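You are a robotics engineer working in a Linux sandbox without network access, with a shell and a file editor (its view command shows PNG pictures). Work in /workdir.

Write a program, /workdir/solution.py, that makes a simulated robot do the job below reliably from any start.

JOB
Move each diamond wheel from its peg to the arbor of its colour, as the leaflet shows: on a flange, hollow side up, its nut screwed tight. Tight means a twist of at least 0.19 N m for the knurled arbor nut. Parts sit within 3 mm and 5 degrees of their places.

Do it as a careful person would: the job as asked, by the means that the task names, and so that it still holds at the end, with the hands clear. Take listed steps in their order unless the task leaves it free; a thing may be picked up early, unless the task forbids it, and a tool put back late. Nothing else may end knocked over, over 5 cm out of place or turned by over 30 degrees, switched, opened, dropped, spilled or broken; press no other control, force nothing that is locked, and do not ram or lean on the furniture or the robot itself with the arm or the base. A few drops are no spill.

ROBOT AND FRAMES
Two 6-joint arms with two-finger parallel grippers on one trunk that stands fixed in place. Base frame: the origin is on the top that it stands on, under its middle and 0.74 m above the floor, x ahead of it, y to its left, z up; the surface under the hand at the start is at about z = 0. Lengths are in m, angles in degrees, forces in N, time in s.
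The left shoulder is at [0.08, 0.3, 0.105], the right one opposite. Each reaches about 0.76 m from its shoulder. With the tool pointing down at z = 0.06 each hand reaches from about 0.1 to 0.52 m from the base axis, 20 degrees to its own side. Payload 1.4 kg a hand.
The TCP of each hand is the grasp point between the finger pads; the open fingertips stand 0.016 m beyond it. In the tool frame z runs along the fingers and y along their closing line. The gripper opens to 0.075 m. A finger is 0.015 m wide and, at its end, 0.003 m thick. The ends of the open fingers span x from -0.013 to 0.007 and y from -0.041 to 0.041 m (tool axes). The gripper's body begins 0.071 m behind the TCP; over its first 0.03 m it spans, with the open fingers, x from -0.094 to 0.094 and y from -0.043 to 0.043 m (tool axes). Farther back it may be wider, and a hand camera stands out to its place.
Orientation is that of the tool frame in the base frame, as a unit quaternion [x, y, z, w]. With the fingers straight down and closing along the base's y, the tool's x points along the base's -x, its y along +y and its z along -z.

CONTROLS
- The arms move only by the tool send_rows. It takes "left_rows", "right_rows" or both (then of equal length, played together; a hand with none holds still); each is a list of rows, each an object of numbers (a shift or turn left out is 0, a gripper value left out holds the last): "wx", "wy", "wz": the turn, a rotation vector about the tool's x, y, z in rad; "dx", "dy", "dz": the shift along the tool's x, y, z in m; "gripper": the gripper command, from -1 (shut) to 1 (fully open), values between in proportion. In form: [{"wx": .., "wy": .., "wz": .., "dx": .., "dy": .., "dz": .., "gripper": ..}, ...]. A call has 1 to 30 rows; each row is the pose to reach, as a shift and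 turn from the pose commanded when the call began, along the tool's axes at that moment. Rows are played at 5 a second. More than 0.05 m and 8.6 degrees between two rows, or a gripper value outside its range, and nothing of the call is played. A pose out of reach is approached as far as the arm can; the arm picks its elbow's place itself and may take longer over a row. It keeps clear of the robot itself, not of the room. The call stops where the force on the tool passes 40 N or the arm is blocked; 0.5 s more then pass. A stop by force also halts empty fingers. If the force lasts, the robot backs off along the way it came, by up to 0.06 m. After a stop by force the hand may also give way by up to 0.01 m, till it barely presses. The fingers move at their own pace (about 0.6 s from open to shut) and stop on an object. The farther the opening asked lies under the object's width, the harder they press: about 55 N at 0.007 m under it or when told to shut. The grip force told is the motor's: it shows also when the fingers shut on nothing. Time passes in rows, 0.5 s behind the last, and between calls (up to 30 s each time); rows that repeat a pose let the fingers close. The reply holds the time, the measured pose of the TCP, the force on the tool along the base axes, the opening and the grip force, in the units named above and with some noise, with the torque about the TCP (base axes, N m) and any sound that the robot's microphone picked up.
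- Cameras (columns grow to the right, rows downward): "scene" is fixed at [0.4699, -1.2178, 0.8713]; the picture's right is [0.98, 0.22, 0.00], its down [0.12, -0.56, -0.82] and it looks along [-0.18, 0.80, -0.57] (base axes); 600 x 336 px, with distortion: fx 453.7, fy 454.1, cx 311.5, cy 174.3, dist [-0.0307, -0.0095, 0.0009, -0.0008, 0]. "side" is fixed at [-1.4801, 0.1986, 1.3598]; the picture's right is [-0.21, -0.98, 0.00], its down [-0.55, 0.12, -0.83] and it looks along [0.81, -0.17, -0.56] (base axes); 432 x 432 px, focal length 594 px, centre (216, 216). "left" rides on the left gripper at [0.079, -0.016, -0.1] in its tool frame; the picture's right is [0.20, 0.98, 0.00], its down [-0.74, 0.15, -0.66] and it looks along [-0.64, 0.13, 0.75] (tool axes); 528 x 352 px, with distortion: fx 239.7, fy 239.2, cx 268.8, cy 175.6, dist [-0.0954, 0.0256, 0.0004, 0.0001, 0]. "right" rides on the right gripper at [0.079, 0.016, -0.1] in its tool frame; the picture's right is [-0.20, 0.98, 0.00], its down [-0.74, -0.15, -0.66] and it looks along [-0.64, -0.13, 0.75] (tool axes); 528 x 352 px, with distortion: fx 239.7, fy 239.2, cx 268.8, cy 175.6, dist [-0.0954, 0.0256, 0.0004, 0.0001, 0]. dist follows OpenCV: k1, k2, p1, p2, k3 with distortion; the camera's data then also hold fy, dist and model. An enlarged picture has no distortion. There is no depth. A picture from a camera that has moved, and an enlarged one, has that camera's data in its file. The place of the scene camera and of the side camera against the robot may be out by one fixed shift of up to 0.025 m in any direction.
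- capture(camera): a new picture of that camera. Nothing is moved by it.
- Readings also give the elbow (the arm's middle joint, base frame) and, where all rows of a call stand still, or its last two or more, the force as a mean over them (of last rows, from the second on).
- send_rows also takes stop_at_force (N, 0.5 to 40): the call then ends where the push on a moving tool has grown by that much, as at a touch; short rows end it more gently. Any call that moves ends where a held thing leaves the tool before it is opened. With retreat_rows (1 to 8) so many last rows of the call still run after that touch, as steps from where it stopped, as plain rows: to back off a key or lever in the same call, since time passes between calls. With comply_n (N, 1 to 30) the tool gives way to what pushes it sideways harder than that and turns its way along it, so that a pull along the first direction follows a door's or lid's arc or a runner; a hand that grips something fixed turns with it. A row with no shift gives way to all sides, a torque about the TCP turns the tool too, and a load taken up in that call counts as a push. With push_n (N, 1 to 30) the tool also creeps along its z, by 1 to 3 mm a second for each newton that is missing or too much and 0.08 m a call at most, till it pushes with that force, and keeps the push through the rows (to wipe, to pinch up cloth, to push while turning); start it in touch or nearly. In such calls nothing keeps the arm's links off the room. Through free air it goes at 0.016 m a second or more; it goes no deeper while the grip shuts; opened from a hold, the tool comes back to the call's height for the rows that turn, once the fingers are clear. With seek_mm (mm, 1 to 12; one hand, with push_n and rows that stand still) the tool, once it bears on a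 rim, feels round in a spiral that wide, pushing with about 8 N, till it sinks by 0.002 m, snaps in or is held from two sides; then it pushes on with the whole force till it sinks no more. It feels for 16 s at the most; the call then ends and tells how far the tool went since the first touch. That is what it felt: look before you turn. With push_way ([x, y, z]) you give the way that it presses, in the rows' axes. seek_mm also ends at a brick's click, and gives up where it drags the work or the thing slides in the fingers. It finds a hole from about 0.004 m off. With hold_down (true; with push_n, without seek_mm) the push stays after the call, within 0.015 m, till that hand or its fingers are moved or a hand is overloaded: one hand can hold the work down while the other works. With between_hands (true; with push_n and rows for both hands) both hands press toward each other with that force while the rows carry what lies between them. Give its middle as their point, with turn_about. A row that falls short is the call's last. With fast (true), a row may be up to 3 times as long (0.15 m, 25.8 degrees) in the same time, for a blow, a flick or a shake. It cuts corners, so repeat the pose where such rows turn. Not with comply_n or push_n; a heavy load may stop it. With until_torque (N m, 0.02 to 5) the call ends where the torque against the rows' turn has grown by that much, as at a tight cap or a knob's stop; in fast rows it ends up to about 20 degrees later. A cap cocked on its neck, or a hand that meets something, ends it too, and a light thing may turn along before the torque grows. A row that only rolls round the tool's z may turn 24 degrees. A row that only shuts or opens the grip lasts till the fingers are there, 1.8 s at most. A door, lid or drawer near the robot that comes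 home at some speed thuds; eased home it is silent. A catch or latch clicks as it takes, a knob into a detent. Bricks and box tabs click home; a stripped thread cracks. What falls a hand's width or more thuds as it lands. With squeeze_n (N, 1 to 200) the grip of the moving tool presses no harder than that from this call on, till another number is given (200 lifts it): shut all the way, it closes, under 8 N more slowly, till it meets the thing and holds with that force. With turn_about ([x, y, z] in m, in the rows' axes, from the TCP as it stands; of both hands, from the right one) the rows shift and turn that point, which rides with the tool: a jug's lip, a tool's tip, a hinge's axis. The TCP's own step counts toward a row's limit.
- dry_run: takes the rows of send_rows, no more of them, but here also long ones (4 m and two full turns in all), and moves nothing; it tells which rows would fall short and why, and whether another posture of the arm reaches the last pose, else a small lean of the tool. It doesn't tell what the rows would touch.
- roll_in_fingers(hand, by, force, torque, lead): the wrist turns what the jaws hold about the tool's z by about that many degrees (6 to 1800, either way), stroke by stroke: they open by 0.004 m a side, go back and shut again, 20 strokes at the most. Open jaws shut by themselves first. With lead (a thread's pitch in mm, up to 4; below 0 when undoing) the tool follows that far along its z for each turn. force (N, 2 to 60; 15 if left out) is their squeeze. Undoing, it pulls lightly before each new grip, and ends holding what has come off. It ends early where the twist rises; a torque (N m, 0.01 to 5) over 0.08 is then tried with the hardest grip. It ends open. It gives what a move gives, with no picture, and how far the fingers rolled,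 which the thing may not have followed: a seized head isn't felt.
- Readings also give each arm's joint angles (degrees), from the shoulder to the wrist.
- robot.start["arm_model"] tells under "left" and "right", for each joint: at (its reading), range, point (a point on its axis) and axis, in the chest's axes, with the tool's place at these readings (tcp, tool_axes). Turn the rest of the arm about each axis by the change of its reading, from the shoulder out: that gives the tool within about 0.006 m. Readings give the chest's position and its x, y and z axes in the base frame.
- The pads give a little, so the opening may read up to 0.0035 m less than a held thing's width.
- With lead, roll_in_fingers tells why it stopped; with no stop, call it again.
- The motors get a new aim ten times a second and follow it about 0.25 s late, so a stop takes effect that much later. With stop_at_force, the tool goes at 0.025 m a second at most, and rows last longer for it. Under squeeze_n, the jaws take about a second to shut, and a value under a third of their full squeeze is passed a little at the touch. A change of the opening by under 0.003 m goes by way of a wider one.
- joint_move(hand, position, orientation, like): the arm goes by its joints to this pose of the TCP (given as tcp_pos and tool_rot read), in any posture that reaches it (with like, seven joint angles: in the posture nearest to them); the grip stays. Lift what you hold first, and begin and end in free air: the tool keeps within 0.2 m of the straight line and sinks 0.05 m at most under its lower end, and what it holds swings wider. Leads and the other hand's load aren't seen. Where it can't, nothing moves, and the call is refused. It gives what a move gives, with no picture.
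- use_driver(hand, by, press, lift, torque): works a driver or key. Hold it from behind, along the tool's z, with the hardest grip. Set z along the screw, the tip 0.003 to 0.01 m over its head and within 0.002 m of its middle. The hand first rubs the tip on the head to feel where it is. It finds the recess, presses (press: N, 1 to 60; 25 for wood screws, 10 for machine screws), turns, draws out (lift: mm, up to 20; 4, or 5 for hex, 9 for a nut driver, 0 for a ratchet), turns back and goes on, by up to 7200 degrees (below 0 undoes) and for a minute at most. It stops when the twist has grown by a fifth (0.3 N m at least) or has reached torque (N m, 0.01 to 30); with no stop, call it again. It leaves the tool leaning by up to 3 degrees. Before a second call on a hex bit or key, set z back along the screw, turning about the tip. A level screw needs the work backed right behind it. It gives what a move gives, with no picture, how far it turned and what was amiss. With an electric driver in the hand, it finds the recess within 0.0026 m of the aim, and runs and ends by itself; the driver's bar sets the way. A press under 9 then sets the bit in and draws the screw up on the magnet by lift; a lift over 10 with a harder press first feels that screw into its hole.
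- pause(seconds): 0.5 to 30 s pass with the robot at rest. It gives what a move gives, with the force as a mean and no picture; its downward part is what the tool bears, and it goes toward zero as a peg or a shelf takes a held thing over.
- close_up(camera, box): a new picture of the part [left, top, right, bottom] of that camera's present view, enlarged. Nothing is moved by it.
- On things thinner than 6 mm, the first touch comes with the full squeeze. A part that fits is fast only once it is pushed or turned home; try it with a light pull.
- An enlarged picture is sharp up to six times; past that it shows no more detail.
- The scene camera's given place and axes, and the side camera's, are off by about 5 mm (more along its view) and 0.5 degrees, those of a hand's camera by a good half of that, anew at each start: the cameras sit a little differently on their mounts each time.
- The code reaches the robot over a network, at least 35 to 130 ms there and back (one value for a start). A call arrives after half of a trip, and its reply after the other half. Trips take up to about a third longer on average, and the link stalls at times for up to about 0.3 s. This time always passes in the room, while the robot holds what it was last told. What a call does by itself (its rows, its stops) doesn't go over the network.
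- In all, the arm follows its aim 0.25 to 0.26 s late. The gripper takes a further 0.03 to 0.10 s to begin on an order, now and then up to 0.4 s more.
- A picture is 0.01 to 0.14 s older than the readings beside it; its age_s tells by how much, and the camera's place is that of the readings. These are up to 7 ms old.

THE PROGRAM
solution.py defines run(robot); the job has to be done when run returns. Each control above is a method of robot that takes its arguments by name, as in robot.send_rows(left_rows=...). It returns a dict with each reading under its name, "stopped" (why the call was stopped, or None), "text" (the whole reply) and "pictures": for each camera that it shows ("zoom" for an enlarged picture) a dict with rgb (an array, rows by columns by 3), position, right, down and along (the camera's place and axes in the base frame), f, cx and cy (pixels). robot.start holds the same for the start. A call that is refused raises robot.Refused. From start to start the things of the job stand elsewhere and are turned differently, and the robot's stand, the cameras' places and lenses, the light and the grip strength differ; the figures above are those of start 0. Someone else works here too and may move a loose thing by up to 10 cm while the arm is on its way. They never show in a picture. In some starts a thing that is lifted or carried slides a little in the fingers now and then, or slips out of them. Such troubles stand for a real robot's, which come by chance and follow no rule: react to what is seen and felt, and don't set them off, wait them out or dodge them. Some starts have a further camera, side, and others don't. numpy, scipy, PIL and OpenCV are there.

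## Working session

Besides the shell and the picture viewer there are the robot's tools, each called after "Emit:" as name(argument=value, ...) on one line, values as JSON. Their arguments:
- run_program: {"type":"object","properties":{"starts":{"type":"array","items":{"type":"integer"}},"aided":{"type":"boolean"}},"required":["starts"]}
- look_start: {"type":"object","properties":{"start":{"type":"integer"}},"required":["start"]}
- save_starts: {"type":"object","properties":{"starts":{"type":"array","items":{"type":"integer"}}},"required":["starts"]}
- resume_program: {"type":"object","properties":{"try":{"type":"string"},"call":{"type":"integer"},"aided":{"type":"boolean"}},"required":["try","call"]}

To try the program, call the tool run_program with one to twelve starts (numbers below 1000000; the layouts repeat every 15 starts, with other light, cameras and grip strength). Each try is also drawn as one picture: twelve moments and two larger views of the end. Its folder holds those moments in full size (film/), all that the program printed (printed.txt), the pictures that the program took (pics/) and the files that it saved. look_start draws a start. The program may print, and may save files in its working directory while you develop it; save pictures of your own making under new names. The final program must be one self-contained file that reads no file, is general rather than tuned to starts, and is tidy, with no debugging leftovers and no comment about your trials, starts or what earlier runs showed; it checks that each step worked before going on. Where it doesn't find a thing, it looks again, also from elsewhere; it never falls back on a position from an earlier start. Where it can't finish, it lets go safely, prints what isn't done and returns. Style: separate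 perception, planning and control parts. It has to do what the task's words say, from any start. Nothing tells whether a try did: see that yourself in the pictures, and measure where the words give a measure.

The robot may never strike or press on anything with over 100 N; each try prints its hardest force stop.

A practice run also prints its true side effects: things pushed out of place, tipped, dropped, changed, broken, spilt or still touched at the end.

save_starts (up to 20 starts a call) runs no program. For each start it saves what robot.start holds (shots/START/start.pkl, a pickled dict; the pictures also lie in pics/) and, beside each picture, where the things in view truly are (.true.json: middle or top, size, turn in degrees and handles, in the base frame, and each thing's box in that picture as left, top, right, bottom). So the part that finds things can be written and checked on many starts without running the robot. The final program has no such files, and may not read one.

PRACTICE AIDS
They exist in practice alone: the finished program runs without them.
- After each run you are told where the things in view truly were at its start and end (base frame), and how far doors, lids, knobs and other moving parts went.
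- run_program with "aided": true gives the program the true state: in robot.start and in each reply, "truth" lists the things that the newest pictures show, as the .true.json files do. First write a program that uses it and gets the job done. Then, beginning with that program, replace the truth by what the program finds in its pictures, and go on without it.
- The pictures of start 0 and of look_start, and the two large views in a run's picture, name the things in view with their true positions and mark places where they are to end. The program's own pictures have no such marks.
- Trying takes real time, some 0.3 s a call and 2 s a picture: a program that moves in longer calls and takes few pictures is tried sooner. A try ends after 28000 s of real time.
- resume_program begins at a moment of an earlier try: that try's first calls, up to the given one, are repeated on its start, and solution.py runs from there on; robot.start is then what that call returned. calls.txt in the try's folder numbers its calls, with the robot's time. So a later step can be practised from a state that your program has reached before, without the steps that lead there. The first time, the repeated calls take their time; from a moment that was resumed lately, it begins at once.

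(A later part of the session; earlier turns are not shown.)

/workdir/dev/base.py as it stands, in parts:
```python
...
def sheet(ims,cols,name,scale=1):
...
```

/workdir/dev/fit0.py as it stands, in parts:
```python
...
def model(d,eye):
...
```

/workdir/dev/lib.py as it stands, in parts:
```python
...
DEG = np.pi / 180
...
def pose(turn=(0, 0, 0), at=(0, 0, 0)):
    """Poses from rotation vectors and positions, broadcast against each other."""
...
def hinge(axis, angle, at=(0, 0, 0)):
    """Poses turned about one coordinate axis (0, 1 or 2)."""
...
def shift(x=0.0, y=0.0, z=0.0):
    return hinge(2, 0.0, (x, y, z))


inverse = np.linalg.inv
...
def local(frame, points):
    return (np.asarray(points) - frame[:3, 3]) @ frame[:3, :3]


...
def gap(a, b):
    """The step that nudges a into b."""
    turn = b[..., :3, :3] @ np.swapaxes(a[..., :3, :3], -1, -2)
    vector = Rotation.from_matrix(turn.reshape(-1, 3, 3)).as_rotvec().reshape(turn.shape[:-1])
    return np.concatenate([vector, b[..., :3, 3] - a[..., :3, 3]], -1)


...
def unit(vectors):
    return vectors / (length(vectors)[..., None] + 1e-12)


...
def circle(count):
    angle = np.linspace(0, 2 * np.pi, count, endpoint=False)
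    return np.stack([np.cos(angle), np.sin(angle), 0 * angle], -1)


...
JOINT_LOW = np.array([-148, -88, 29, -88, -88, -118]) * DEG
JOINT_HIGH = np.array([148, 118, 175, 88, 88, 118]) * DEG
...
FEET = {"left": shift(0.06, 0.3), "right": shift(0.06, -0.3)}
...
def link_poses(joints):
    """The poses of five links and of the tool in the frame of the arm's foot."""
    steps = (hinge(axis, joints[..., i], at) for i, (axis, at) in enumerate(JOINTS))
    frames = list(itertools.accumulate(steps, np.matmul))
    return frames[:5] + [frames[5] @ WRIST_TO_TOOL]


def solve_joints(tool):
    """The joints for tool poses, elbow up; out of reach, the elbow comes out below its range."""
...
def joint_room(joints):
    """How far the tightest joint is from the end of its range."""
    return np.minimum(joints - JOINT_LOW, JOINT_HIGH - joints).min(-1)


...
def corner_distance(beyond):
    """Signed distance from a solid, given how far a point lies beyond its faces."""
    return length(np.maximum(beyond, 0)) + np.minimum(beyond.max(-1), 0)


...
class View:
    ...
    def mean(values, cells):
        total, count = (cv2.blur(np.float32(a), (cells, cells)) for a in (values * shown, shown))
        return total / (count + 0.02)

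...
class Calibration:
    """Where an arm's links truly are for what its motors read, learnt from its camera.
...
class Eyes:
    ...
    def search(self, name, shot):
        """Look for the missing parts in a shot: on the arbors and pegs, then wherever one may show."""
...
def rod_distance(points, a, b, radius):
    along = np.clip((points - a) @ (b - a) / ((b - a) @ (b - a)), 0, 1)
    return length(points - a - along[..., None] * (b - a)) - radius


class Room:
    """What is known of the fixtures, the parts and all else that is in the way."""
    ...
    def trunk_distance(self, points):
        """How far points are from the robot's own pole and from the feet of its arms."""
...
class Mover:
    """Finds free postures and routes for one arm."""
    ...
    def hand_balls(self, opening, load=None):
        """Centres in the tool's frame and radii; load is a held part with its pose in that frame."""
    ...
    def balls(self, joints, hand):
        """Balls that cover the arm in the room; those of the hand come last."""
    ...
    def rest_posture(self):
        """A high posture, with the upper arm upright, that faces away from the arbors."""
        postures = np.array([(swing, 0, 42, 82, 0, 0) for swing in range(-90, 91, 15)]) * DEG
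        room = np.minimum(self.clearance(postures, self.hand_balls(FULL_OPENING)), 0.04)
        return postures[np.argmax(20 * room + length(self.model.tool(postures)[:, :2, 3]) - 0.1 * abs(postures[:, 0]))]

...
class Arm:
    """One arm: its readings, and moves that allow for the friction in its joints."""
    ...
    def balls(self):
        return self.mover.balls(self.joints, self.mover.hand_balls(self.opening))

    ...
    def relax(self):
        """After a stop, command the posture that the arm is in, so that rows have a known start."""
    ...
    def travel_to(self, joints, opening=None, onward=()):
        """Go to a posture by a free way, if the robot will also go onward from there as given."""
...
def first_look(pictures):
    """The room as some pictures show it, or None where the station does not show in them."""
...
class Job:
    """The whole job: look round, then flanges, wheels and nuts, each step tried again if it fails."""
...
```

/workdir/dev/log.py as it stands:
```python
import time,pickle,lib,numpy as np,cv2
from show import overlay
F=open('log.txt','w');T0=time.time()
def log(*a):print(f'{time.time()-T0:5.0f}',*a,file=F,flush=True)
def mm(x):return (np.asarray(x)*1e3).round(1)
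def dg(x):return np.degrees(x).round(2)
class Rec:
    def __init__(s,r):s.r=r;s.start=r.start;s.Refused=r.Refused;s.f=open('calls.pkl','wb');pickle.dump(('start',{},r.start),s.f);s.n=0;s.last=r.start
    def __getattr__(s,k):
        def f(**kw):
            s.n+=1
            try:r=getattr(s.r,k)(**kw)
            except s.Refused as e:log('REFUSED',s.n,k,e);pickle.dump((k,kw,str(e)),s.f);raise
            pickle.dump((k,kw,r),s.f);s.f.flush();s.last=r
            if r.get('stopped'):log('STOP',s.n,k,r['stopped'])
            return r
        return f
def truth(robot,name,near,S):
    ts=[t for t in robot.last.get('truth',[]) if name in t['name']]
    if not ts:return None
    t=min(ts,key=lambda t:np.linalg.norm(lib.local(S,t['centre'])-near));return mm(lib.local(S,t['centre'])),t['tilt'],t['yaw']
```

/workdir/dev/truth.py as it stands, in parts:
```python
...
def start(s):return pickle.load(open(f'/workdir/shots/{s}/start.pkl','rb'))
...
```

```bash
cd /workdir && cat > solution.py <<'E'
import sys;sys.path.insert(0,'/workdir/dev')
from wrap import *
def run(robot):
    N=int(re.search(r'start(\d+)',os.getcwd()).group(1))
    room=first_look(robot.start['pictures']);job=Job(robot,room)
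    a,b=job.arms;sg=1 if a.name=='right' else -1
    op={2:.075,17:.025,11:.062,12:.075}[N]
    b.mover.other_arm=a.balls();b.travel_to(b.mover.rest_posture());a.mover.other_arm=b.balls()
    a.travel_to(np.array([35*sg,10,80,80,0,0])*DEG,op);a.relax()
    home=a.command;F=FEET[a.name];T0=F@link_poses(home)[-1];rng=np.random.default_rng(N);out=[];t=time.time()
    rm=Room(np.eye(4));m=Mover(rm,Calibration(F,a.model.mount));m.model.values[:]=0;hand=m.hand_balls(op)
    def dist(q):
        c,r=m.balls(q,hand);return (rm.trunk_distance(c[...,3:-1,:])-r[3:-1]).min(-1)
    while time.time()-t<700:
        n=200;u=rng.random()
        lo,hi=(((-.08,-.2,0),(.2,.2,.1)) if u<.45 else ((0,.1,0),(.25,.35,.08)) if u<.65 else ((0,-.35,0),(.25,-.1,.08)) if u<.9 else ((-.08,-.2,.1),(.2,.2,.25)))
        p=rng.uniform(lo,hi,(n,3))*(1,sg,1)
        Ts=hinge(2,rng.uniform(0,6.3,n),p)@hinge(1,np.pi+rng.normal(0,.45,n))@hinge(0,rng.normal(0,.2,n)*(rng.random(n)<.5))
        q=solve_joints(inverse(F)@Ts);d=dist(q);k=np.flatnonzero((joint_room(q)>.05)&(d>.005)&(d<.03))
        if not len(k):continue
        T=Ts[k[0]];g=dist(solve_joints(inverse(F)@pose(at=np.eye(3)*.004)@T))-d[k[0]]
        way=unit(unit(g)+rng.normal(0,.15,3)+(0.2,0,0))
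        line=solve_joints(inverse(F)@pose(at=np.linspace(.06,-.018,27)[:,None]*way)@T)
        line=line[joint_room(line)>0]
        if len(line)<15 or dist(line[0])<.04:continue
        via=solve_joints(inverse(F)@shift(.08,0,.06)@F@link_poses(line[0])[-1]);via=np.clip(via,JOINT_LOW+.05,JOINT_HIGH-.05)
        qs=np.vstack([(home+via)/2,via,(via+line[0])/2,line])
        mv=gap(np.eye(4),inverse(T0)@F@link_poses(qs)[-1])
        try:r=robot.dry_run(**{a.name+'_rows':[dict(zip(("wx","wy","wz","dx","dy","dz"),x.tolist())) for x in mv]})
        except robot.Refused as e:r={'text':'REF '+str(e)}
        out.append((qs,r['text']))
    pickle.dump((out,b.reading,a.name,a.opening),open('dry.pkl','wb'));print(len(out),b.reading)
E
```

```text
(no output)
```

Emit:
run_program(starts=[2,17,11,12])

```text
start 2: the program ran to its end; ended at 254 s after 2631 calls; force stops 0; side effects: none; picture: runs/017_start2/film.png
truly, at the start (base frame, m): backing flange middle [0.145, -0.199, 0.007], turned 21.0 degrees; green diamond wheel middle [0.449, -0.053, 0.038], turned -45.0 degrees; backing flange middle [0.109, 0.032, 0.007], turned 135.0 degrees; red diamond wheel middle [0.541, -0.145, 0.038], turned -45.0 degrees; backing flange middle [0.061, 0.134, 0.007], turned 172.0 degrees; blue diamond wheel middle [0.357, 0.039, 0.038], turned -45.0 degrees; knurled arbor nut middle [0.379, -0.418, 0.022], turned -180.0 degrees; knurled arbor nut middle [0.231, -0.297, 0.022], turned 84.0 degrees; knurled arbor nut middle [0.616, -0.311, 0.022], turned 155.0 degrees; wheel magazine leaflet middle [0.559, 0.088, 0.133], turned -42.0 degrees; clamp disc middle [0.679, -0.445, 0.013], turned -5.0 degrees; grinding segment middle [0.73, -0.578, 0.049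], turned 45.0 degrees
truly, at the end (base frame, m): backing flange middle [0.145, -0.199, 0.007], turned 21.0 degrees; green diamond wheel middle [0.449, -0.053, 0.038], turned -45.0 degrees; backing flange middle [0.109, 0.032, 0.007], turned 135.0 degrees; red diamond wheel middle [0.541, -0.145, 0.038], turned -45.0 degrees; backing flange middle [0.061, 0.134, 0.007], turned 172.0 degrees; blue diamond wheel middle [0.357, 0.039, 0.038], turned -45.0 degrees; knurled arbor nut middle [0.379, -0.418, 0.022], turned -180.0 degrees; knurled arbor nut middle [0.231, -0.297, 0.022], turned 84.0 degrees; knurled arbor nut middle [0.616, -0.311, 0.022], turned 155.0 degrees; wheel magazine leaflet middle [0.559, 0.088, 0.133], turned -42.0 degrees
2625 [ 1.5737  0.0137  0.7247  1.4372 -0.0122  0.0013]

start 17: the program ran to its end; ended at 203 s after 2867 calls; force stops 0; side effects: none; picture: runs/017_start17/film.png
truly, at the start (base frame, m): backing flange middle [0.145, -0.199, 0.007], turned 21.0 degrees; green diamond wheel middle [0.449, -0.053, 0.038], turned -45.0 degrees; backing flange middle [0.109, 0.032, 0.007], turned 135.0 degrees; red diamond wheel middle [0.541, -0.145, 0.038], turned -45.0 degrees; backing flange middle [0.061, 0.134, 0.007], turned 172.0 degrees; blue diamond wheel middle [0.357, 0.039, 0.038], turned -45.0 degrees; knurled arbor nut middle [0.379, -0.418, 0.022], turned -180.0 degrees; knurled arbor nut middle [0.231, -0.297, 0.022], turned 84.0 degrees; knurled arbor nut middle [0.616, -0.311, 0.022], turned 155.0 degrees; wheel magazine leaflet middle [0.559, 0.088, 0.133], turned -42.0 degrees; clamp disc middle [0.679, -0.445, 0.013], turned -5.0 degrees
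truly, at the end (base frame, m): backing flange middle [0.145, -0.199, 0.007], turned 21.0 degrees; green diamond wheel middle [0.449, -0.053, 0.038], turned -45.0 degrees; backing flange middle [0.109, 0.032, 0.007], turned 135.0 degrees; red diamond wheel middle [0.541, -0.145, 0.038], turned -45.0 degrees; backing flange middle [0.061, 0.134, 0.007], turned 172.0 degrees; blue diamond wheel middle [0.357, 0.039, 0.038], turned -45.0 degrees; knurled arbor nut middle [0.379, -0.418, 0.022], turned -180.0 degrees; knurled arbor nut middle [0.231, -0.297, 0.022], turned 84.0 degrees; knurled arbor nut middle [0.616, -0.311, 0.022], turned 155.0 degrees; wheel magazine leaflet middle [0.559, 0.088, 0.133], turned -42.0 degrees
2861 [ 1.5677  0.0155  0.7184  1.445  -0.0189  0.0004]

start 11: the program ran to its end; ended at 297 s after 2584 calls; force stops 0; side effects: none; picture: runs/017_start11/film.png
truly, at the start (base frame, m): backing flange middle [0.133, 0.039, 0.007], turned 119.0 degrees; green diamond wheel middle [0.378, -0.053, 0.038], turned -45.0 degrees; backing flange middle [0.048, 0.149, 0.007], turned -99.0 degrees; red diamond wheel middle [0.47, -0.145, 0.038], turned -45.0 degrees; backing flange middle [0.144, -0.194, 0.007], turned 15.0 degrees; blue diamond wheel middle [0.286, 0.039, 0.038], turned -45.0 degrees; knurled arbor nut middle [0.62, -0.261, 0.022], turned -116.0 degrees; knurled arbor nut middle [0.486, -0.336, 0.022], turned 18.0 degrees; knurled arbor nut middle [0.381, -0.371, 0.022], turned 125.0 degrees; clamp disc middle [0.608, -0.445, 0.013], turned -5.0 degrees; wheel magazine leaflet middle [0.517, 0.024, 0.133], turned -45.0 degrees; grinding segment middle [0.659, -0.578, 0.049], turned 45.0 degrees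; grinding segment middle [0.687, -0.55, 0.049], turned 45.0 degrees; segment holder middle [0.728, -0.509, 0.011], turned -45.0 degrees; grinding segment middle [0.77, -0.468, 0.049], turned 45.0 degrees; grinding segment middle [0.797, -0.44, 0.049], turned 45.0 degrees
truly, at the end (base frame, m): backing flange middle [0.133, 0.039, 0.007], turned 119.0 degrees; green diamond wheel middle [0.378, -0.053, 0.038], turned -45.0 degrees; backing flange middle [0.048, 0.149, 0.007], turned -99.0 degrees; red diamond wheel middle [0.47, -0.145, 0.038], turned -45.0 degrees; backing flange middle [0.144, -0.194, 0.007], turned 15.0 degrees; blue diamond wheel middle [0.286, 0.039, 0.038], turned -45.0 degrees; knurled arbor nut middle [0.62, -0.261, 0.022], turned -116.0 degrees; knurled arbor nut middle [0.486, -0.336, 0.022], turned 18.0 degrees; knurled arbor nut middle [0.381, -0.371, 0.022], turned 125.0 degrees; wheel magazine leaflet middle [0.517, 0.024, 0.133], turned -45.0 degrees
2578 [ 1.568   0.001   0.7409  1.4338 -0.0016  0.0028]

start 12: the program ran to its end; ended at 318 s after 2526 calls; force stops 0; side effects: none; picture: runs/017_start12/film.png
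truly, at the start (base frame, m): backing flange middle [0.27, 0.549, 0.007], turned -88.0 degrees; green diamond wheel middle [0.38, 0.295, 0.038], turned -90.0 degrees; backing flange middle [0.015, 0.467, 0.007], turned -52.0 degrees; red diamond wheel middle [0.38, 0.165, 0.038], turned -90.0 degrees; backing flange middle [0.517, 0.588, 0.007], turned 21.0 degrees; blue diamond wheel middle [0.38, 0.425, 0.038], turned -90.0 degrees; knurled arbor nut middle [0.322, 0.08, 0.022], turned 55.0 degrees; knurled arbor nut middle [0.482, 0.004, 0.022], turned -36.0 degrees; knurled arbor nut middle [0.308, 0.322, 0.022], turned 89.0 degrees; grinding segment middle [0.402, -0.275, 0.049], turned 0.0 degrees; grinding segment middle [0.363, -0.275, 0.049], turned 0.0 degrees; grinding segment middle [0.324, -0.275, 0.049], turned 0.0 degrees; grinding segment middle [0.285, -0.275, 0.049], turned 0.0 degrees; wheel magazine leaflet middle [0.548, 0.311, 0.133], turned -93.0 degrees; segment holder middle [0.305, -0.275, 0.011], turned -90.0 degrees; grinding segment middle [0.246, -0.275, 0.049], turned 0.0 degrees
truly, at the end (base frame, m): backing flange middle [0.27, 0.549, 0.007], turned -88.0 degrees; green diamond wheel middle [0.38, 0.295, 0.038], turned -90.0 degrees; backing flange middle [0.015, 0.467, 0.007], turned -52.0 degrees; red diamond wheel middle [0.38, 0.165, 0.038], turned -90.0 degrees; backing flange middle [0.517, 0.588, 0.007], turned 21.0 degrees; blue diamond wheel middle [0.38, 0.425, 0.038], turned -90.0 degrees; knurled arbor nut middle [0.322, 0.08, 0.022], turned 55.0 degrees; knurled arbor nut middle [0.482, 0.004, 0.022], turned -36.0 degrees; knurled arbor nut middle [0.308, 0.322, 0.022], turned 89.0 degrees; wheel magazine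 leaflet middle [0.548, 0.311, 0.133], turned -93.0 degrees; clamp disc middle [0.265, -0.145, 0.013], turned -50.0 degrees; brass wedge middle [0.205, -0.64, 0.026], turned 0.0 degrees; grinding segment middle [0.324, -0.275, 0.049], turned 0.0 degrees; grinding segment middle [0.285, -0.275, 0.049], turned 0.0 degrees; grinding segment middle [0.363, -0.275, 0.049], turned 0.0 degrees; grinding segment middle [0.246, -0.275, 0.049], turned 0.0 degrees
2520 [-1.3017 -0.0224  0.7505  1.4173  0.0116  0.0076]
```

```bash
cd /workdir && printf 'import sys;sys.path.insert(0,"/workdir/dev")\nfrom wrap import run\n' > solution.py; cp solution.py dev/stub.py; cd dev && cat > dryload.py <<'E'
from lib import *
import pickle,re,glob
np.set_printoptions(suppress=True,linewidth=200,precision=3)
def load():
    B=[];cn=Counter()
    for f in sorted(glob.glob('../runs/017_*/dry.pkl')):
        out,other,name,op=pickle.load(open(f,'rb'))
        for qs,t in out:
            m=re.search(r"\(row (\d+): ([^;]*);",t)
            k=int(m[1])-1 if m else len(qs);cn[(m[2] if m else t[:30],k>4)]+=1
            if k>4 and m and 'body' in m[2]:B.append((name,op,1,(qs[k]+qs[k-1])/2,qs[k]-qs[k-1]))
            elif k>4 and not t.startswith('REF'):B.append((name,op,0,qs[k-1],qs[k-1]-qs[k-2]))
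    return B,cn
if __name__=='__main__':
    B,cn=load();print(cn)
    import truth as TR
    class R:start=TR.start(2)
    room=Room(np.eye(4));arms={n:Arm(R,n,room) for n in FEET}
    for a in arms.values():a.model.values[:]=0
    res={}
    for name,op,hit,q,dq in B:
        m=arms[name].mover;c,r=m.balls(q,m.hand_balls(op));d=room.trunk_distance(c)-r;j=3+d[3:-1].argmin()
        res.setdefault(('pole' if abs(c[j,1])<.13 else 'foot',j if j<10 or j>45 else 10+(j-10)%18,hit),[]).append((d[j],d[-1]))
    for k in sorted(res):
        v=np.array(res[k])
        if len(v)>15:print(k,len(v),np.percentile(v[:,0],[2,25,50,75,98])*1000//1,'cam',v[:,1].min()*1000//1)
E
python dryload.py
```

```text
Counter({("the arm would meet the robot's body", True): 6778, ('every row is in reach', True): 3416, ("the arm would meet the robot's body", False): 187, ('the arm would meet the other arm', True): 100, ('joint 6 at its end (1 is at the shoulder)', False): 47, ('joint 4 at its end (1 is at the shoulder)', False): 44, ('joint 4, 6 at its end (1 is at the shoulder)', False): 9, ('the arm would meet the other arm', False): 3})
('foot', np.int64(9), 0) 50 [-12.  -5.   3.   9.  15.] cam -16.0
('foot', np.int64(9), 1) 121 [ 0. 10. 16. 25. 47.] cam -14.0
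('foot', np.int64(10), 0) 107 [-4.  5.  9. 12. 20.] cam 16.0
('foot', np.int64(10), 1) 341 [ 1. 13. 22. 30. 44.] cam -8.0
('foot', np.int64(11), 0) 51 [-3.  4.  8. 12. 17.] cam 21.0
('foot', np.int64(11), 1) 27 [-3.  4. 10. 12. 18.] cam 50.0
('foot', np.int64(12), 0) 415 [-9.  1.  7. 10. 18.] cam -25.0
('foot', np.int64(12), 1) 749 [-4. 11. 22. 31. 46.] cam -11.0
('foot', np.int64(13), 0) 42 [-5.  3.  8. 11. 21.] cam 11.0
('foot', np.int64(13), 1) 88 [ 0.  7. 13. 18. 32.] cam 0.0
('foot', np.int64(15), 0) 79 [-6.  6.  9. 12. 18.] cam -9.0
('foot', np.int64(15), 1) 85 [-3.  5. 10. 18. 42.] cam -8.0
('foot', np.int64(16), 0) 19 [ 3.  7. 12. 13. 16.] cam 38.0
('foot', np.int64(16), 1) 85 [ 1. 10. 17. 22. 37.] cam 2.0
('foot', np.int64(17), 1) 16 [ 1.  5.  9. 14. 19.] cam 24.0
('foot', np.int64(18), 0) 42 [ 1.  8. 11. 14. 25.] cam 3.0
('foot', np.int64(18), 1) 69 [-1.  6. 13. 20. 33.] cam -7.0
('foot', np.int64(19), 0) 38 [-3.  9. 13. 14. 21.] cam 28.0
('foot', np.int64(19), 1) 86 [-1. 10. 17. 23. 38.] cam 7.0
('foot', np.int64(21), 0) 64 [ 0.  9. 12. 15. 20.] cam -2.0
('foot', np.int64(21), 1) 109 [ 2.  9. 13. 23. 42.] cam -28.0
('foot', np.int64(22), 0) 80 [-10.   4.  10.  15.  22.] cam 3.0
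('foot', np.int64(22), 1) 119 [-1.  7. 15. 21. 37.] cam 13.0
('foot', np.int64(23), 0) 38 [-3.  5.  8. 12. 17.] cam -2.0
('foot', np.int64(23), 1) 32 [ 0.  5.  8. 10. 22.] cam 30.0
('foot', np.int64(24), 0) 125 [-2.  7. 10. 12. 20.] cam -12.0
('foot', np.int64(24), 1) 164 [-1.  5.  8. 13. 44.] cam -10.0
('foot', np.int64(25), 0) 219 [-8.  3.  8. 11. 20.] cam 28.0
('foot', np.int64(25), 1) 384 [-2.  7. 13. 21. 39.] cam 3.0
('foot', np.int64(26), 0) 45 [-8.  7. 10. 11. 18.] cam 27.0
('foot', np.int64(26), 1) 96 [ 2.  5.  7. 21. 37.] cam 47.0
('foot', np.int64(27), 0) 199 [-6.  5.  9. 12. 18.] cam -8.0
('foot', np.int64(27), 1) 436 [-1.  6.  9. 18. 37.] cam -14.0
('foot', np.int64(46), 0) 258 [-12.  -2.   3.   8.  15.] cam 30.0
('foot', np.int64(46), 1) 148 [-5.  4. 10. 18. 33.] cam 5.0
('foot', np.int64(47), 0) 18 [ 0.  4.  7. 11. 26.] cam 31.0
('foot', np.int64(48), 0) 176 [-10.  -1.   4.  10.  15.] cam 19.0
('foot', np.int64(48), 1) 132 [-8.  5. 11. 17. 39.] cam -1.0
('foot', np.int64(49), 0) 92 [-12.   1.   5.   9.  19.] cam -13.0
('foot', np.int64(49), 1) 102 [-8.  2.  9. 21. 33.] cam 1.0
('foot', np.int64(51), 0) 106 [-11.  -2.   4.   8.  14.] cam -17.0
('foot', np.int64(51), 1) 109 [-8.  5. 11. 21. 41.] cam -16.0
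('foot', np.int64(55), 0) 107 [-10.  -1.   6.  11.  24.] cam -44.0
('foot', np.int64(55), 1) 602 [-4. 22. 37. 48. 55.] cam -26.0
('pole', np.int64(5), 0) 33 [-5. -1.  8. 10. 18.] cam -6.0
('pole', np.int64(6), 0) 95 [-8. -1.  6. 10. 15.] cam -4.0
('pole', np.int64(6), 1) 17 [-2. 19. 29. 36. 46.] cam -8.0
('pole', np.int64(7), 0) 41 [-10.  -5.   1.   6.  14.] cam -29.0
('pole', np.int64(7), 1) 17 [-6. 14. 26. 36. 53.] cam -2.0
('pole', np.int64(9), 0) 259 [-15.  -6.   0.   5.  11.] cam -16.0
('pole', np.int64(9), 1) 218 [-10.   1.   5.   9.  36.] cam -19.0
('pole', np.int64(10), 0) 28 [-9. -2.  6.  9. 12.] cam 25.0
('pole', np.int64(10), 1) 64 [-3.  9. 15. 19. 33.] cam 7.0
('pole', np.int64(12), 0) 81 [-10.   1.   7.   9.  12.] cam -23.0
('pole', np.int64(12), 1) 345 [-1. 13. 19. 29. 46.] cam -31.0
('pole', np.int64(13), 1) 32 [-1. 11. 15. 20. 32.] cam 25.0
('pole', np.int64(15), 1) 42 [-1. 11. 15. 17. 49.] cam -29.0
('pole', np.int64(19), 1) 20 [ 0.  7. 16. 22. 27.] cam 25.0
('pole', np.int64(22), 1) 72 [-1. 11. 16. 21. 32.] cam 18.0
('pole', np.int64(23), 1) 21 [ 1.  6. 11. 21. 29.] cam 25.0
('pole', np.int64(24), 0) 28 [-8. -1.  3.  7. 11.] cam -12.0
('pole', np.int64(24), 1) 138 [-5.  9. 17. 24. 50.] cam -24.0
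('pole', np.int64(25), 0) 55 [-8.  1.  6.  9. 12.] cam 34.0
('pole', np.int64(25), 1) 280 [ 0. 12. 17. 23. 32.] cam -4.0
('pole', np.int64(26), 1) 44 [-4.  8. 13. 16. 22.] cam 41.0
('pole', np.int64(27), 0) 60 [-11.  -2.   4.   9.  18.] cam -10.0
('pole', np.int64(27), 1) 235 [-5. 10. 16. 22. 35.] cam -16.0
('pole', np.int64(46), 0) 49 [-10.   1.   6.  10.  12.] cam 49.0
('pole', np.int64(46), 1) 181 [ 0. 10. 18. 24. 32.] cam -3.0
('pole', np.int64(47), 1) 61 [ 5.  9. 16. 21. 27.] cam 32.0
('pole', np.int64(48), 0) 135 [-10.  -1.   5.   9.  11.] cam 17.0
('pole', np.int64(48), 1) 329 [-3.  7. 13. 20. 31.] cam 19.0
('pole', np.int64(49), 0) 18 [-13.  -6.  -2.   6.  13.] cam 13.0
('pole', np.int64(51), 0) 58 [-11.  -1.   4.   8.  12.] cam -2.0
('pole', np.int64(51), 1) 81 [-9.  3.  8. 17. 29.] cam -6.0
('pole', np.int64(53), 1) 26 [-9. -1.  6. 11. 25.] cam -12.0
('pole', np.int64(55), 0) 101 [-12.  -5.   3.   8.  13.] cam -44.0
('pole', np.int64(55), 1) 361 [-2. 23. 44. 53. 63.] cam -39.0
```

```bash
cd /workdir/dev && cat > carve.py <<'E'
from dryload import *
import truth as TR
from scipy.spatial import cKDTree
from base import sheet
B,_=load()
class R:start=TR.start(2)
room=Room(np.eye(4));arms={n:Arm(R,n,room) for n in FEET}
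for a in arms.values():a.model.values[:]=0
C=[];own=[]
for name,op,hit,q,dq in B:
    m=arms[name].mover;c,r=m.balls(q,m.hand_balls(op));C.append(c*(1,1 if name=='right' else -1,1))
C=np.array(C)
idx=list(range(10,52))
trees=[cKDTree(C[:,j]) for j in idx]
def g(P):return np.min([t.query(P)[0]-r[j] for t,j in zip(trees,idx)],0)
def pic(P):
    d=g(P.reshape(-1,3)).reshape(P.shape[:2]);im=cv2.applyColorMap(np.uint8(np.clip(d//.005*20,0,255)),cv2.COLORMAP_TURBO)[...,::-1].copy()
    im[abs(room.trunk_distance(P))<.001]=255;return cv2.resize(im[::-1],None,fx=2,fy=2,interpolation=0)
u=np.arange(-.15,.15,.002);w=np.arange(0,.2,.002);ims=[]
for cx,cy in((-.035,0),(.06,.3),(.06,-.3)):
    X,Y=np.meshgrid(u,u);ims.append(pic(np.dstack([X+cx,Y+cy,X*0+.015])))
    X,Z=np.meshgrid(u,u+.15);ims.append(pic(np.dstack([X+cx,X*0+cy,Z])));ims.append(pic(np.dstack([X*0+cx,X+cy,Z])))
sheet(ims,3,'../v/a.png')
E
python carve.py
```

```text
(no output)
```

View /workdir/v/a.png

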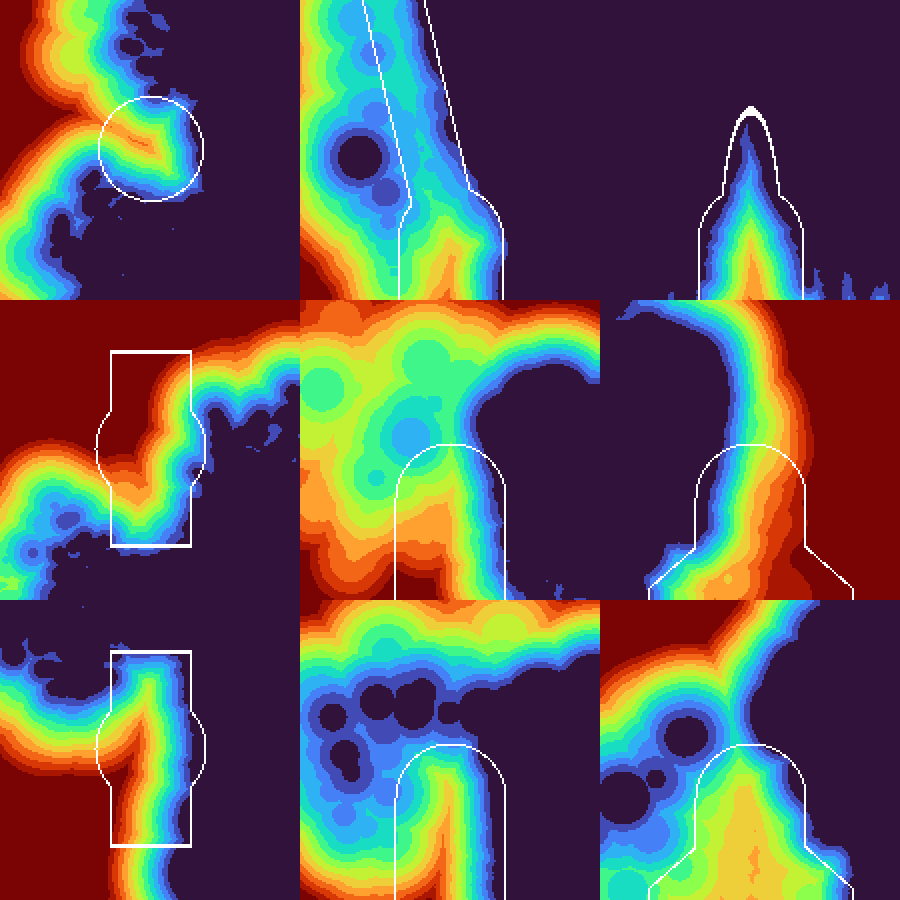

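```bash
cd /workdir/dev && cat > carve2.py <<'E'
from dryload import *
from base import sheet
B,_=load()
def td(P):
    x,y,z=P[...,0],P[...,1],P[...,2]
    f=np.stack([abs(x-.06),abs(abs(y)-.3),z],-1)
    return np.min([corner_distance(np.stack([abs(x+.035)-.04,abs(y)-.04,z-.06],-1)),rod_distance(P,np.array((-0.035, 0, 0.06)), np.array((-0.17, 0, 0.62)), 0.025),
      corner_distance(f-(.036,.1,.02)),corner_distance(f-(.036,.036,.12))],0)
import truth as TR
class R:start=TR.start(2)
room=Room(np.eye(4));ims=[]
for name in('right','left'):
    m=Arm(R,name,room).mover;hc,hr=m.hand_balls(.075)
    Q=np.array([b[3] for b in B if b[0]==name and (b[1]>.05)]);Ts=FEET[name]@link_poses(Q)[-1]
    g=np.mgrid[-.15:.2:.005,-.35:.35:.005,0:.45:.005].reshape(3,-1).T;d=td(g);g=g[(d<0)]
    occ=np.zeros((75,75,75),np.uint8)
    for T in Ts:
        k=np.floor((local(T,g)+(.13,.15,.25))/.004).astype(int);k=k[((k>=0)&(k<75)).all(1)];occ[tuple(k.T)]=1
    from scipy.ndimage import binary_opening,label
    left=binary_opening(occ==0);lab,n=label(left);left=lab==lab[22,37,35]
    for ax,(i,j) in((1,(0,2)),(0,(1,2)),(2,(0,1))):
        im=cv2.resize(cv2.applyColorMap(np.uint8(np.clip(left.sum(ax).T*7,0,255)),cv2.COLORMAP_TURBO)[...,::-1],None,fx=6,fy=6,interpolation=0).copy()
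        o=np.array((.13,.15,.25))
        for v in np.arange(-.25,.2,.05):
            cv2.line(im,(int((v+o[i])*1500),0),(int((v+o[i])*1500),450),(90,90,90) if abs(v)>.01 else(200,200,200));cv2.line(im,(0,int((v+o[j])*1500)),(450,int((v+o[j])*1500)),(90,90,90) if abs(v)>.01 else(200,200,200))
        for c,r in zip(hc,hr):cv2.circle(im,(int((c[i]+o[i])*1500),int((c[j]+o[j])*1500)),int(r*1500),(255,255,255))
        ims.append(im)
sheet(ims,3,'../v/a.png')
E
python carve2.py
```

```text
(no output)
```

View /workdir/v/a.png

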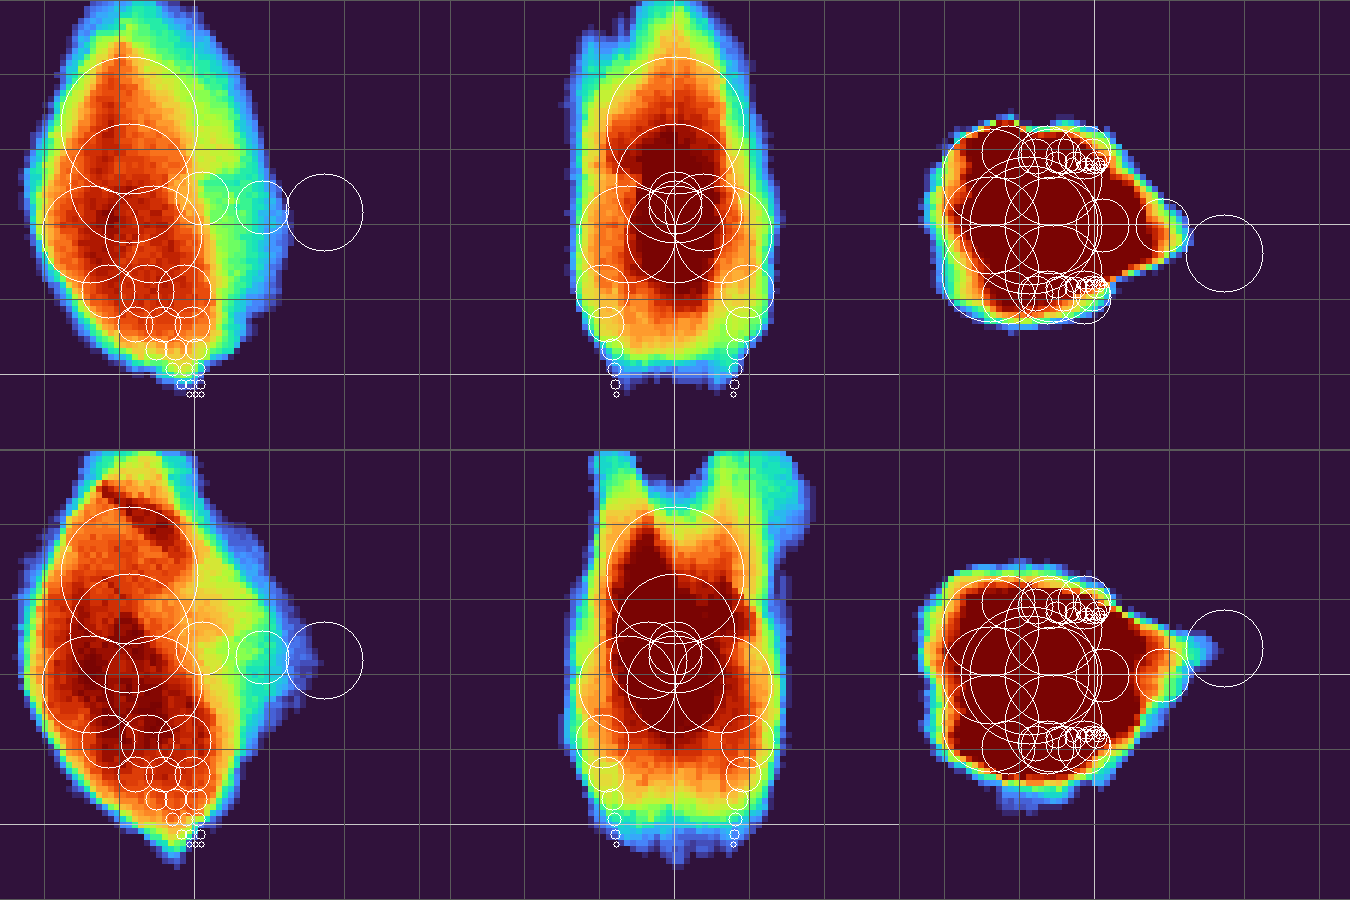

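```bash
cd /workdir/dev && cat > fitbody.py <<'E'
from dryload import *
from scipy.optimize import least_squares
import truth as TR
B,_=load()
class R:start=TR.start(2)
room=Room(np.eye(4));arms={n:Arm(R,n,room) for n in FEET}
for a in arms.values():a.model.values[:]=0
C=[]
for name,op,hit,q,dq in B:
    m=arms[name].mover;c,r=m.balls(q,m.hand_balls(op));C.append(c*(1,1 if name=='right' else -1,1))
C=np.array(C)[:,3:];r=r[3:];H=np.array([b[2] for b in B])>0;OP=np.array([b[1] for b in B]);NM=np.array([b[0] for b in B])
def td(P,p):
    x,y,z=P[...,0],P[...,1],P[...,2]
    out=[corner_distance(np.stack([abs(x-p[0])-p[1],abs(y)-p[2],z-p[3]],-1)),
         corner_distance(np.stack([abs((x-p[4])*np.cos(p[5])+(z-.06)*np.sin(p[5]))-p[6],abs(y)-p[7]],-1))]
    for s in(-1,1):
        f=np.stack([abs(x-.06),abs(y-s*.3),z],-1);out+=[corner_distance(f-p[8:11]),corner_distance(f-p[11:14])]
    return np.array(out)
p=np.array([-.035,.04,.04,.06,-.035,.236,.025,.025,.036,.1,.02,.036,.036,.12])
D=td(C,p)-r;w=D.min(2).argmin(0);j=D.min(0).argmin(1)+3;d=D.min((0,2))
grp=np.where(j<10,j,np.where(j<46,10+(j-10)%18//6,np.where(j<52,46,j)))
for k in range(6):
  for g in np.unique(grp):
    s=(w==k)&(grp==g)
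    if (s&H).sum()>25:print(k,g,(s&H).sum(),np.percentile(d[s&H],[2,25,50,75,98])*1000//1,(s&~H).sum(),(s&~H).any() and np.percentile(d[s&~H],[2,25,50])*1000//1)
E
python fitbody.py
```

```text
0 10 206 [ 5. 14. 24. 31. 46.] 47 [ 0.  8. 11.]
0 11 89 [ 6. 12. 17. 29. 43.] 7 [-6.  5.  9.]
0 12 337 [ 4. 17. 25. 33. 43.] 31 [ 1.  8. 13.]
0 46 152 [ 4. 18. 25. 30. 40.] 30 [-1. 13. 18.]
0 56 104 [-15.   8.  17.  23.  31.] 15 [-17.  -7.  -5.]
1 9 209 [-14.  -1.   6.  10.  35.] 267 [-17.  -5.  -1.]
1 10 74 [-4. 10. 18. 27. 37.] 25 [-7.  0.  6.]
1 12 304 [-8.  5. 13. 20. 35.] 128 [-9.  1.  6.]
1 46 560 [-7.  7. 17. 26. 39.] 254 [-15.  -4.   3.]
1 56 601 [-25.  -4.   7.  16.  33.] 112 [-34. -21. -12.]
2 10 582 [-1. 13. 21. 30. 39.] 336 [-4.  6. 12.]
2 11 167 [ 2.  8. 12. 19. 29.] 107 [ 1. 11. 16.]
2 12 175 [ 3. 13. 20. 28. 43.] 166 [ 2. 11. 17.]
2 56 55 [-11.   8.  15.  23.  28.] 20 [-23.  -5.  -1.]
3 10 75 [ 5. 16. 24. 32. 48.] 56 [ 8. 14. 18.]
3 12 583 [ 6. 14. 19. 24. 37.] 186 [ 7. 15. 20.]
3 46 257 [-3.  9. 15. 21. 33.] 311 [-2.  9. 15.]
3 56 758 [-8.  3. 10. 20. 41.] 80 [-4.  3.  8.]
4 10 571 [ 3. 16. 22. 30. 39.] 234 [-3.  7. 13.]
4 11 213 [ 3. 11. 16. 22. 32.] 92 [ 2. 12. 15.]
4 12 193 [ 2. 14. 22. 28. 39.] 71 [ 0. 11. 15.]
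4 56 35 [-10.  -1.  18.  22.  25.] 12 [-23. -14.  -5.]
5 9 64 [ 5. 18. 23. 27. 37.] 54 [-7.  4. 12.]
5 12 172 [ 3. 15. 21. 28. 38.] 228 [-2.  8. 14.]
5 46 111 [-3. 11. 17. 20. 29.] 291 [-4.  7. 12.]
```

```bash
cd /workdir/dev && cat > fitbody.py <<'E'
from dryload import *
import sys
B,_=load();B=[b for b in B if b[0]=='right']
Q=np.array([b[3] for b in B]);H=np.array([b[2] for b in B])>0;OP=np.array([b[1] for b in B])
Lk=np.array([FEET['right']@l for l in link_poses(Q)])
def td(P,p):
    x,y,z=P[...,0],P[...,1],P[...,2]
    out=[corner_distance(np.stack([abs(x-p[0])-p[1],abs(y)-p[2],z-p[3]],-1)),
         corner_distance(np.stack([abs((x-p[4])*np.cos(p[5])+(z-.06)*np.sin(p[5]))-p[6],abs(y)-p[7]],-1))-p[14]]
    for s in(-1,1):
        f=np.stack([abs(x-.06),abs(y-s*.3),z],-1);out+=[corner_distance(f-p[8:11]),corner_distance(f-p[11:14])]
    return np.array(out)
rng=np.random.default_rng(int(sys.argv[1]))
p=np.array([-.035,.04,.04,.06,-.035,.236,.01,.01,.036,.1,.02,.036,.036,.12,.01])
S=np.array([(0,0,0,25),(0,30,-5,25),(0,-30,-5,25),(-20,40,-45,40),(-20,-40,-45,40),(-50,35,-90,50),(-50,-35,-90,50),(-44,0,-150,55),(85,18,-108,30),(30,0,-115,30),(-30,0,74,45),(0,0,0,45),(-60,0,150,45)])*MM
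LN=np.array([5]*10+[3,3,2]);SG=np.array([0,1,-1,1,-1]+[0]*8)*0.
def pts(S,LN,i,SG):
    T=Lk[LN,i];v=S[...,:3]+(SG*(OP[i]-.075)/2)[...,None]*(0,1,0);return (T[...,:3,:3]@v[...,None])[...,0]+T[...,:3,3]
I=np.arange(len(Q))
for it in range(160):
    D=td(pts(S[None],LN[None],I[:,None],SG[None]),p)-S[:,3];j=D.min(0).argmin(1);w=D.min(2).argmin(0);d=D.min((0,2))
    f=lambda S_,p_,SG_=SG:td(pts(S_[j],LN[j],I,SG_[j]),p_)[w,I]-S_[j,3]
    J=np.zeros((len(Q),len(p)+5*len(S)));e=1e-5
    for k in range(len(p)):J[:,k]=(f(S,p+e*np.eye(len(p))[k])-d)/e
    for k in range(4):J[I,len(p)+5*j+k]=(f(S+e*np.eye(4)[k],p)-d)/e
    J[I,len(p)+5*j+4]=(f(S,p,SG+e*20)-d)/e
    W=np.where(H|(d<0),1,0)/(1+(d/max(.004,.02-it*.0003))**2)
    st=-np.linalg.solve(J.T*W@J+3*np.eye(J.shape[1]),J.T@(W*d));p=p+st[:len(p)];st=st[len(p):].reshape(-1,5);S=S+st[:,:4];SG=SG+20*st[:,4]
    if it%12==11 and it<125:
        bad=np.bincount(j,np.minimum(abs(d),.015)*(H|(d<0)),len(S)).argmax();n=rng.normal(0,.006,4)*(1,1,1,0)
        S=np.vstack([S,S[bad]+n]);S[bad]-=n;LN=np.r_[LN,LN[bad]];SG=np.r_[SG,SG[bad]]
        print(it,(np.percentile(d[H],[2,10,50,90,98])*1000).round(1),(d[~H]<-.004).mean().round(3))
print(p)
for k in range(len(S)):print(LN[k],(S[k]*1000).round(),SG[k].round(1),((j==k)&H).sum(),((j==k)&H).any() and (np.percentile(d[H&(j==k)],[5,50,95])*1000).round())
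for k in range(6):print(k,(w==k).sum(),(np.percentile(d[H&(w==k)],[5,25,50,75,95])*1000).round())
pickle.dump((p,S,LN,SG,d,j,w),open('body.pkl','wb'))
E
time python fitbody.py 0
```

```text
11 [-10.7  -5.5   0.6   6.2  10.9] 0.098
23 [-10.5  -5.2   0.5   5.9  10.1] 0.091
35 [-10.   -4.7   0.4   5.6   9.8] 0.087
47 [-10.1  -4.6   0.4   5.5   9.5] 0.084
59 [-10.2  -4.5   0.4   5.2   9.2] 0.083
71 [-10.2  -4.5   0.3   5.1   9.4] 0.083
83 [-10.1  -4.5   0.3   5.1   9.5] 0.084
95 [-9.9 -4.4  0.3  5.1  9.5] 0.082
107 [-9.8 -4.4  0.3  5.   9.5] 0.081
119 [-9.6 -4.3  0.3  5.   9.6] 0.081
[-0.009  0.019  0.01   0.035  0.018  0.371  0.     0.002  0.004  0.075  0.038  0.019  0.012  0.116 -0.022]
5 [12. 29. 19. 28.] 0.2 105 [-6.  0.  6.]
5 [ 5. 41.  7. 41.] 1.0 382 [-7.  0.  6.]
5 [  4. -40.   9.  41.] -1.0 380 [-10.   1.   6.]
5 [ -1.  54. -55.  49.] 1.0 409 [-4.  0.  6.]
5 [ -4. -50. -60.  56.] -0.9 320 [-5.  0.  5.]
5 [-78.  48. -67.  57.] 0.9 574 [-6.  1.  8.]
5 [-79. -51. -63.  53.] -0.9 351 [-7.  1.  8.]
5 [ -41.   -5. -162.   77.] -0.0 21 [-5.  2. 21.]
5 [  91.   19. -110.   49.] 0.0 499 [-9.  0.  9.]
5 [  60.   13. -120.   48.] 0.1 26 [-2.  0.  5.]
3 [-81.  10.  92.  52.] 0.0 152 [-4.  0.  5.]
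3 [ 0.  0.  0. 45.] 0.0 0 False
2 [-75.  -7. 123.  90.] 0.0 6 [-4.  2. 18.]
5 [ 97.  20. -62.  30.] 0.1 288 [-12.   0.  11.]
5 [-43.  46. -38.  51.] 1.0 271 [-3.  0.  5.]
5 [-75.   9. -76.  59.] 0.9 97 [-3.  0.  7.]
5 [-37. -44. -34.  51.] -1.0 145 [-4.  0.  4.]
5 [  80.   22. -100.   45.] -0.0 124 [-6.  0.  8.]
5 [-13.  38.   4.  44.] 1.0 309 [-6.  0.  5.]
5 [  1.  42. -24.  49.] 1.0 221 [-4.  0.  4.]
5 [ -6. -37.  -3.  49.] -1.0 0 False
5 [ -7. -34.  -7.  54.] -1.0 335 [-6.  0.  5.]
5 [  85.    9. -121.   45.] -0.0 64 [-3. -0.  9.]
0 838 [-6. -2.  0.  2.  5.]
1 2046 [-5. -2.  0.  2.  7.]
2 1672 [-7. -2.  0.  2.  5.]
3 1414 [-7. -2.  2.  5. 10.]
4 1449 [-7. -2.  0.  2.  4.]
5 410 [-15.  -7.  -4.  -1.   2.]
real	0m31.076s
user	0m47.187s
sys	0m0.296s
```

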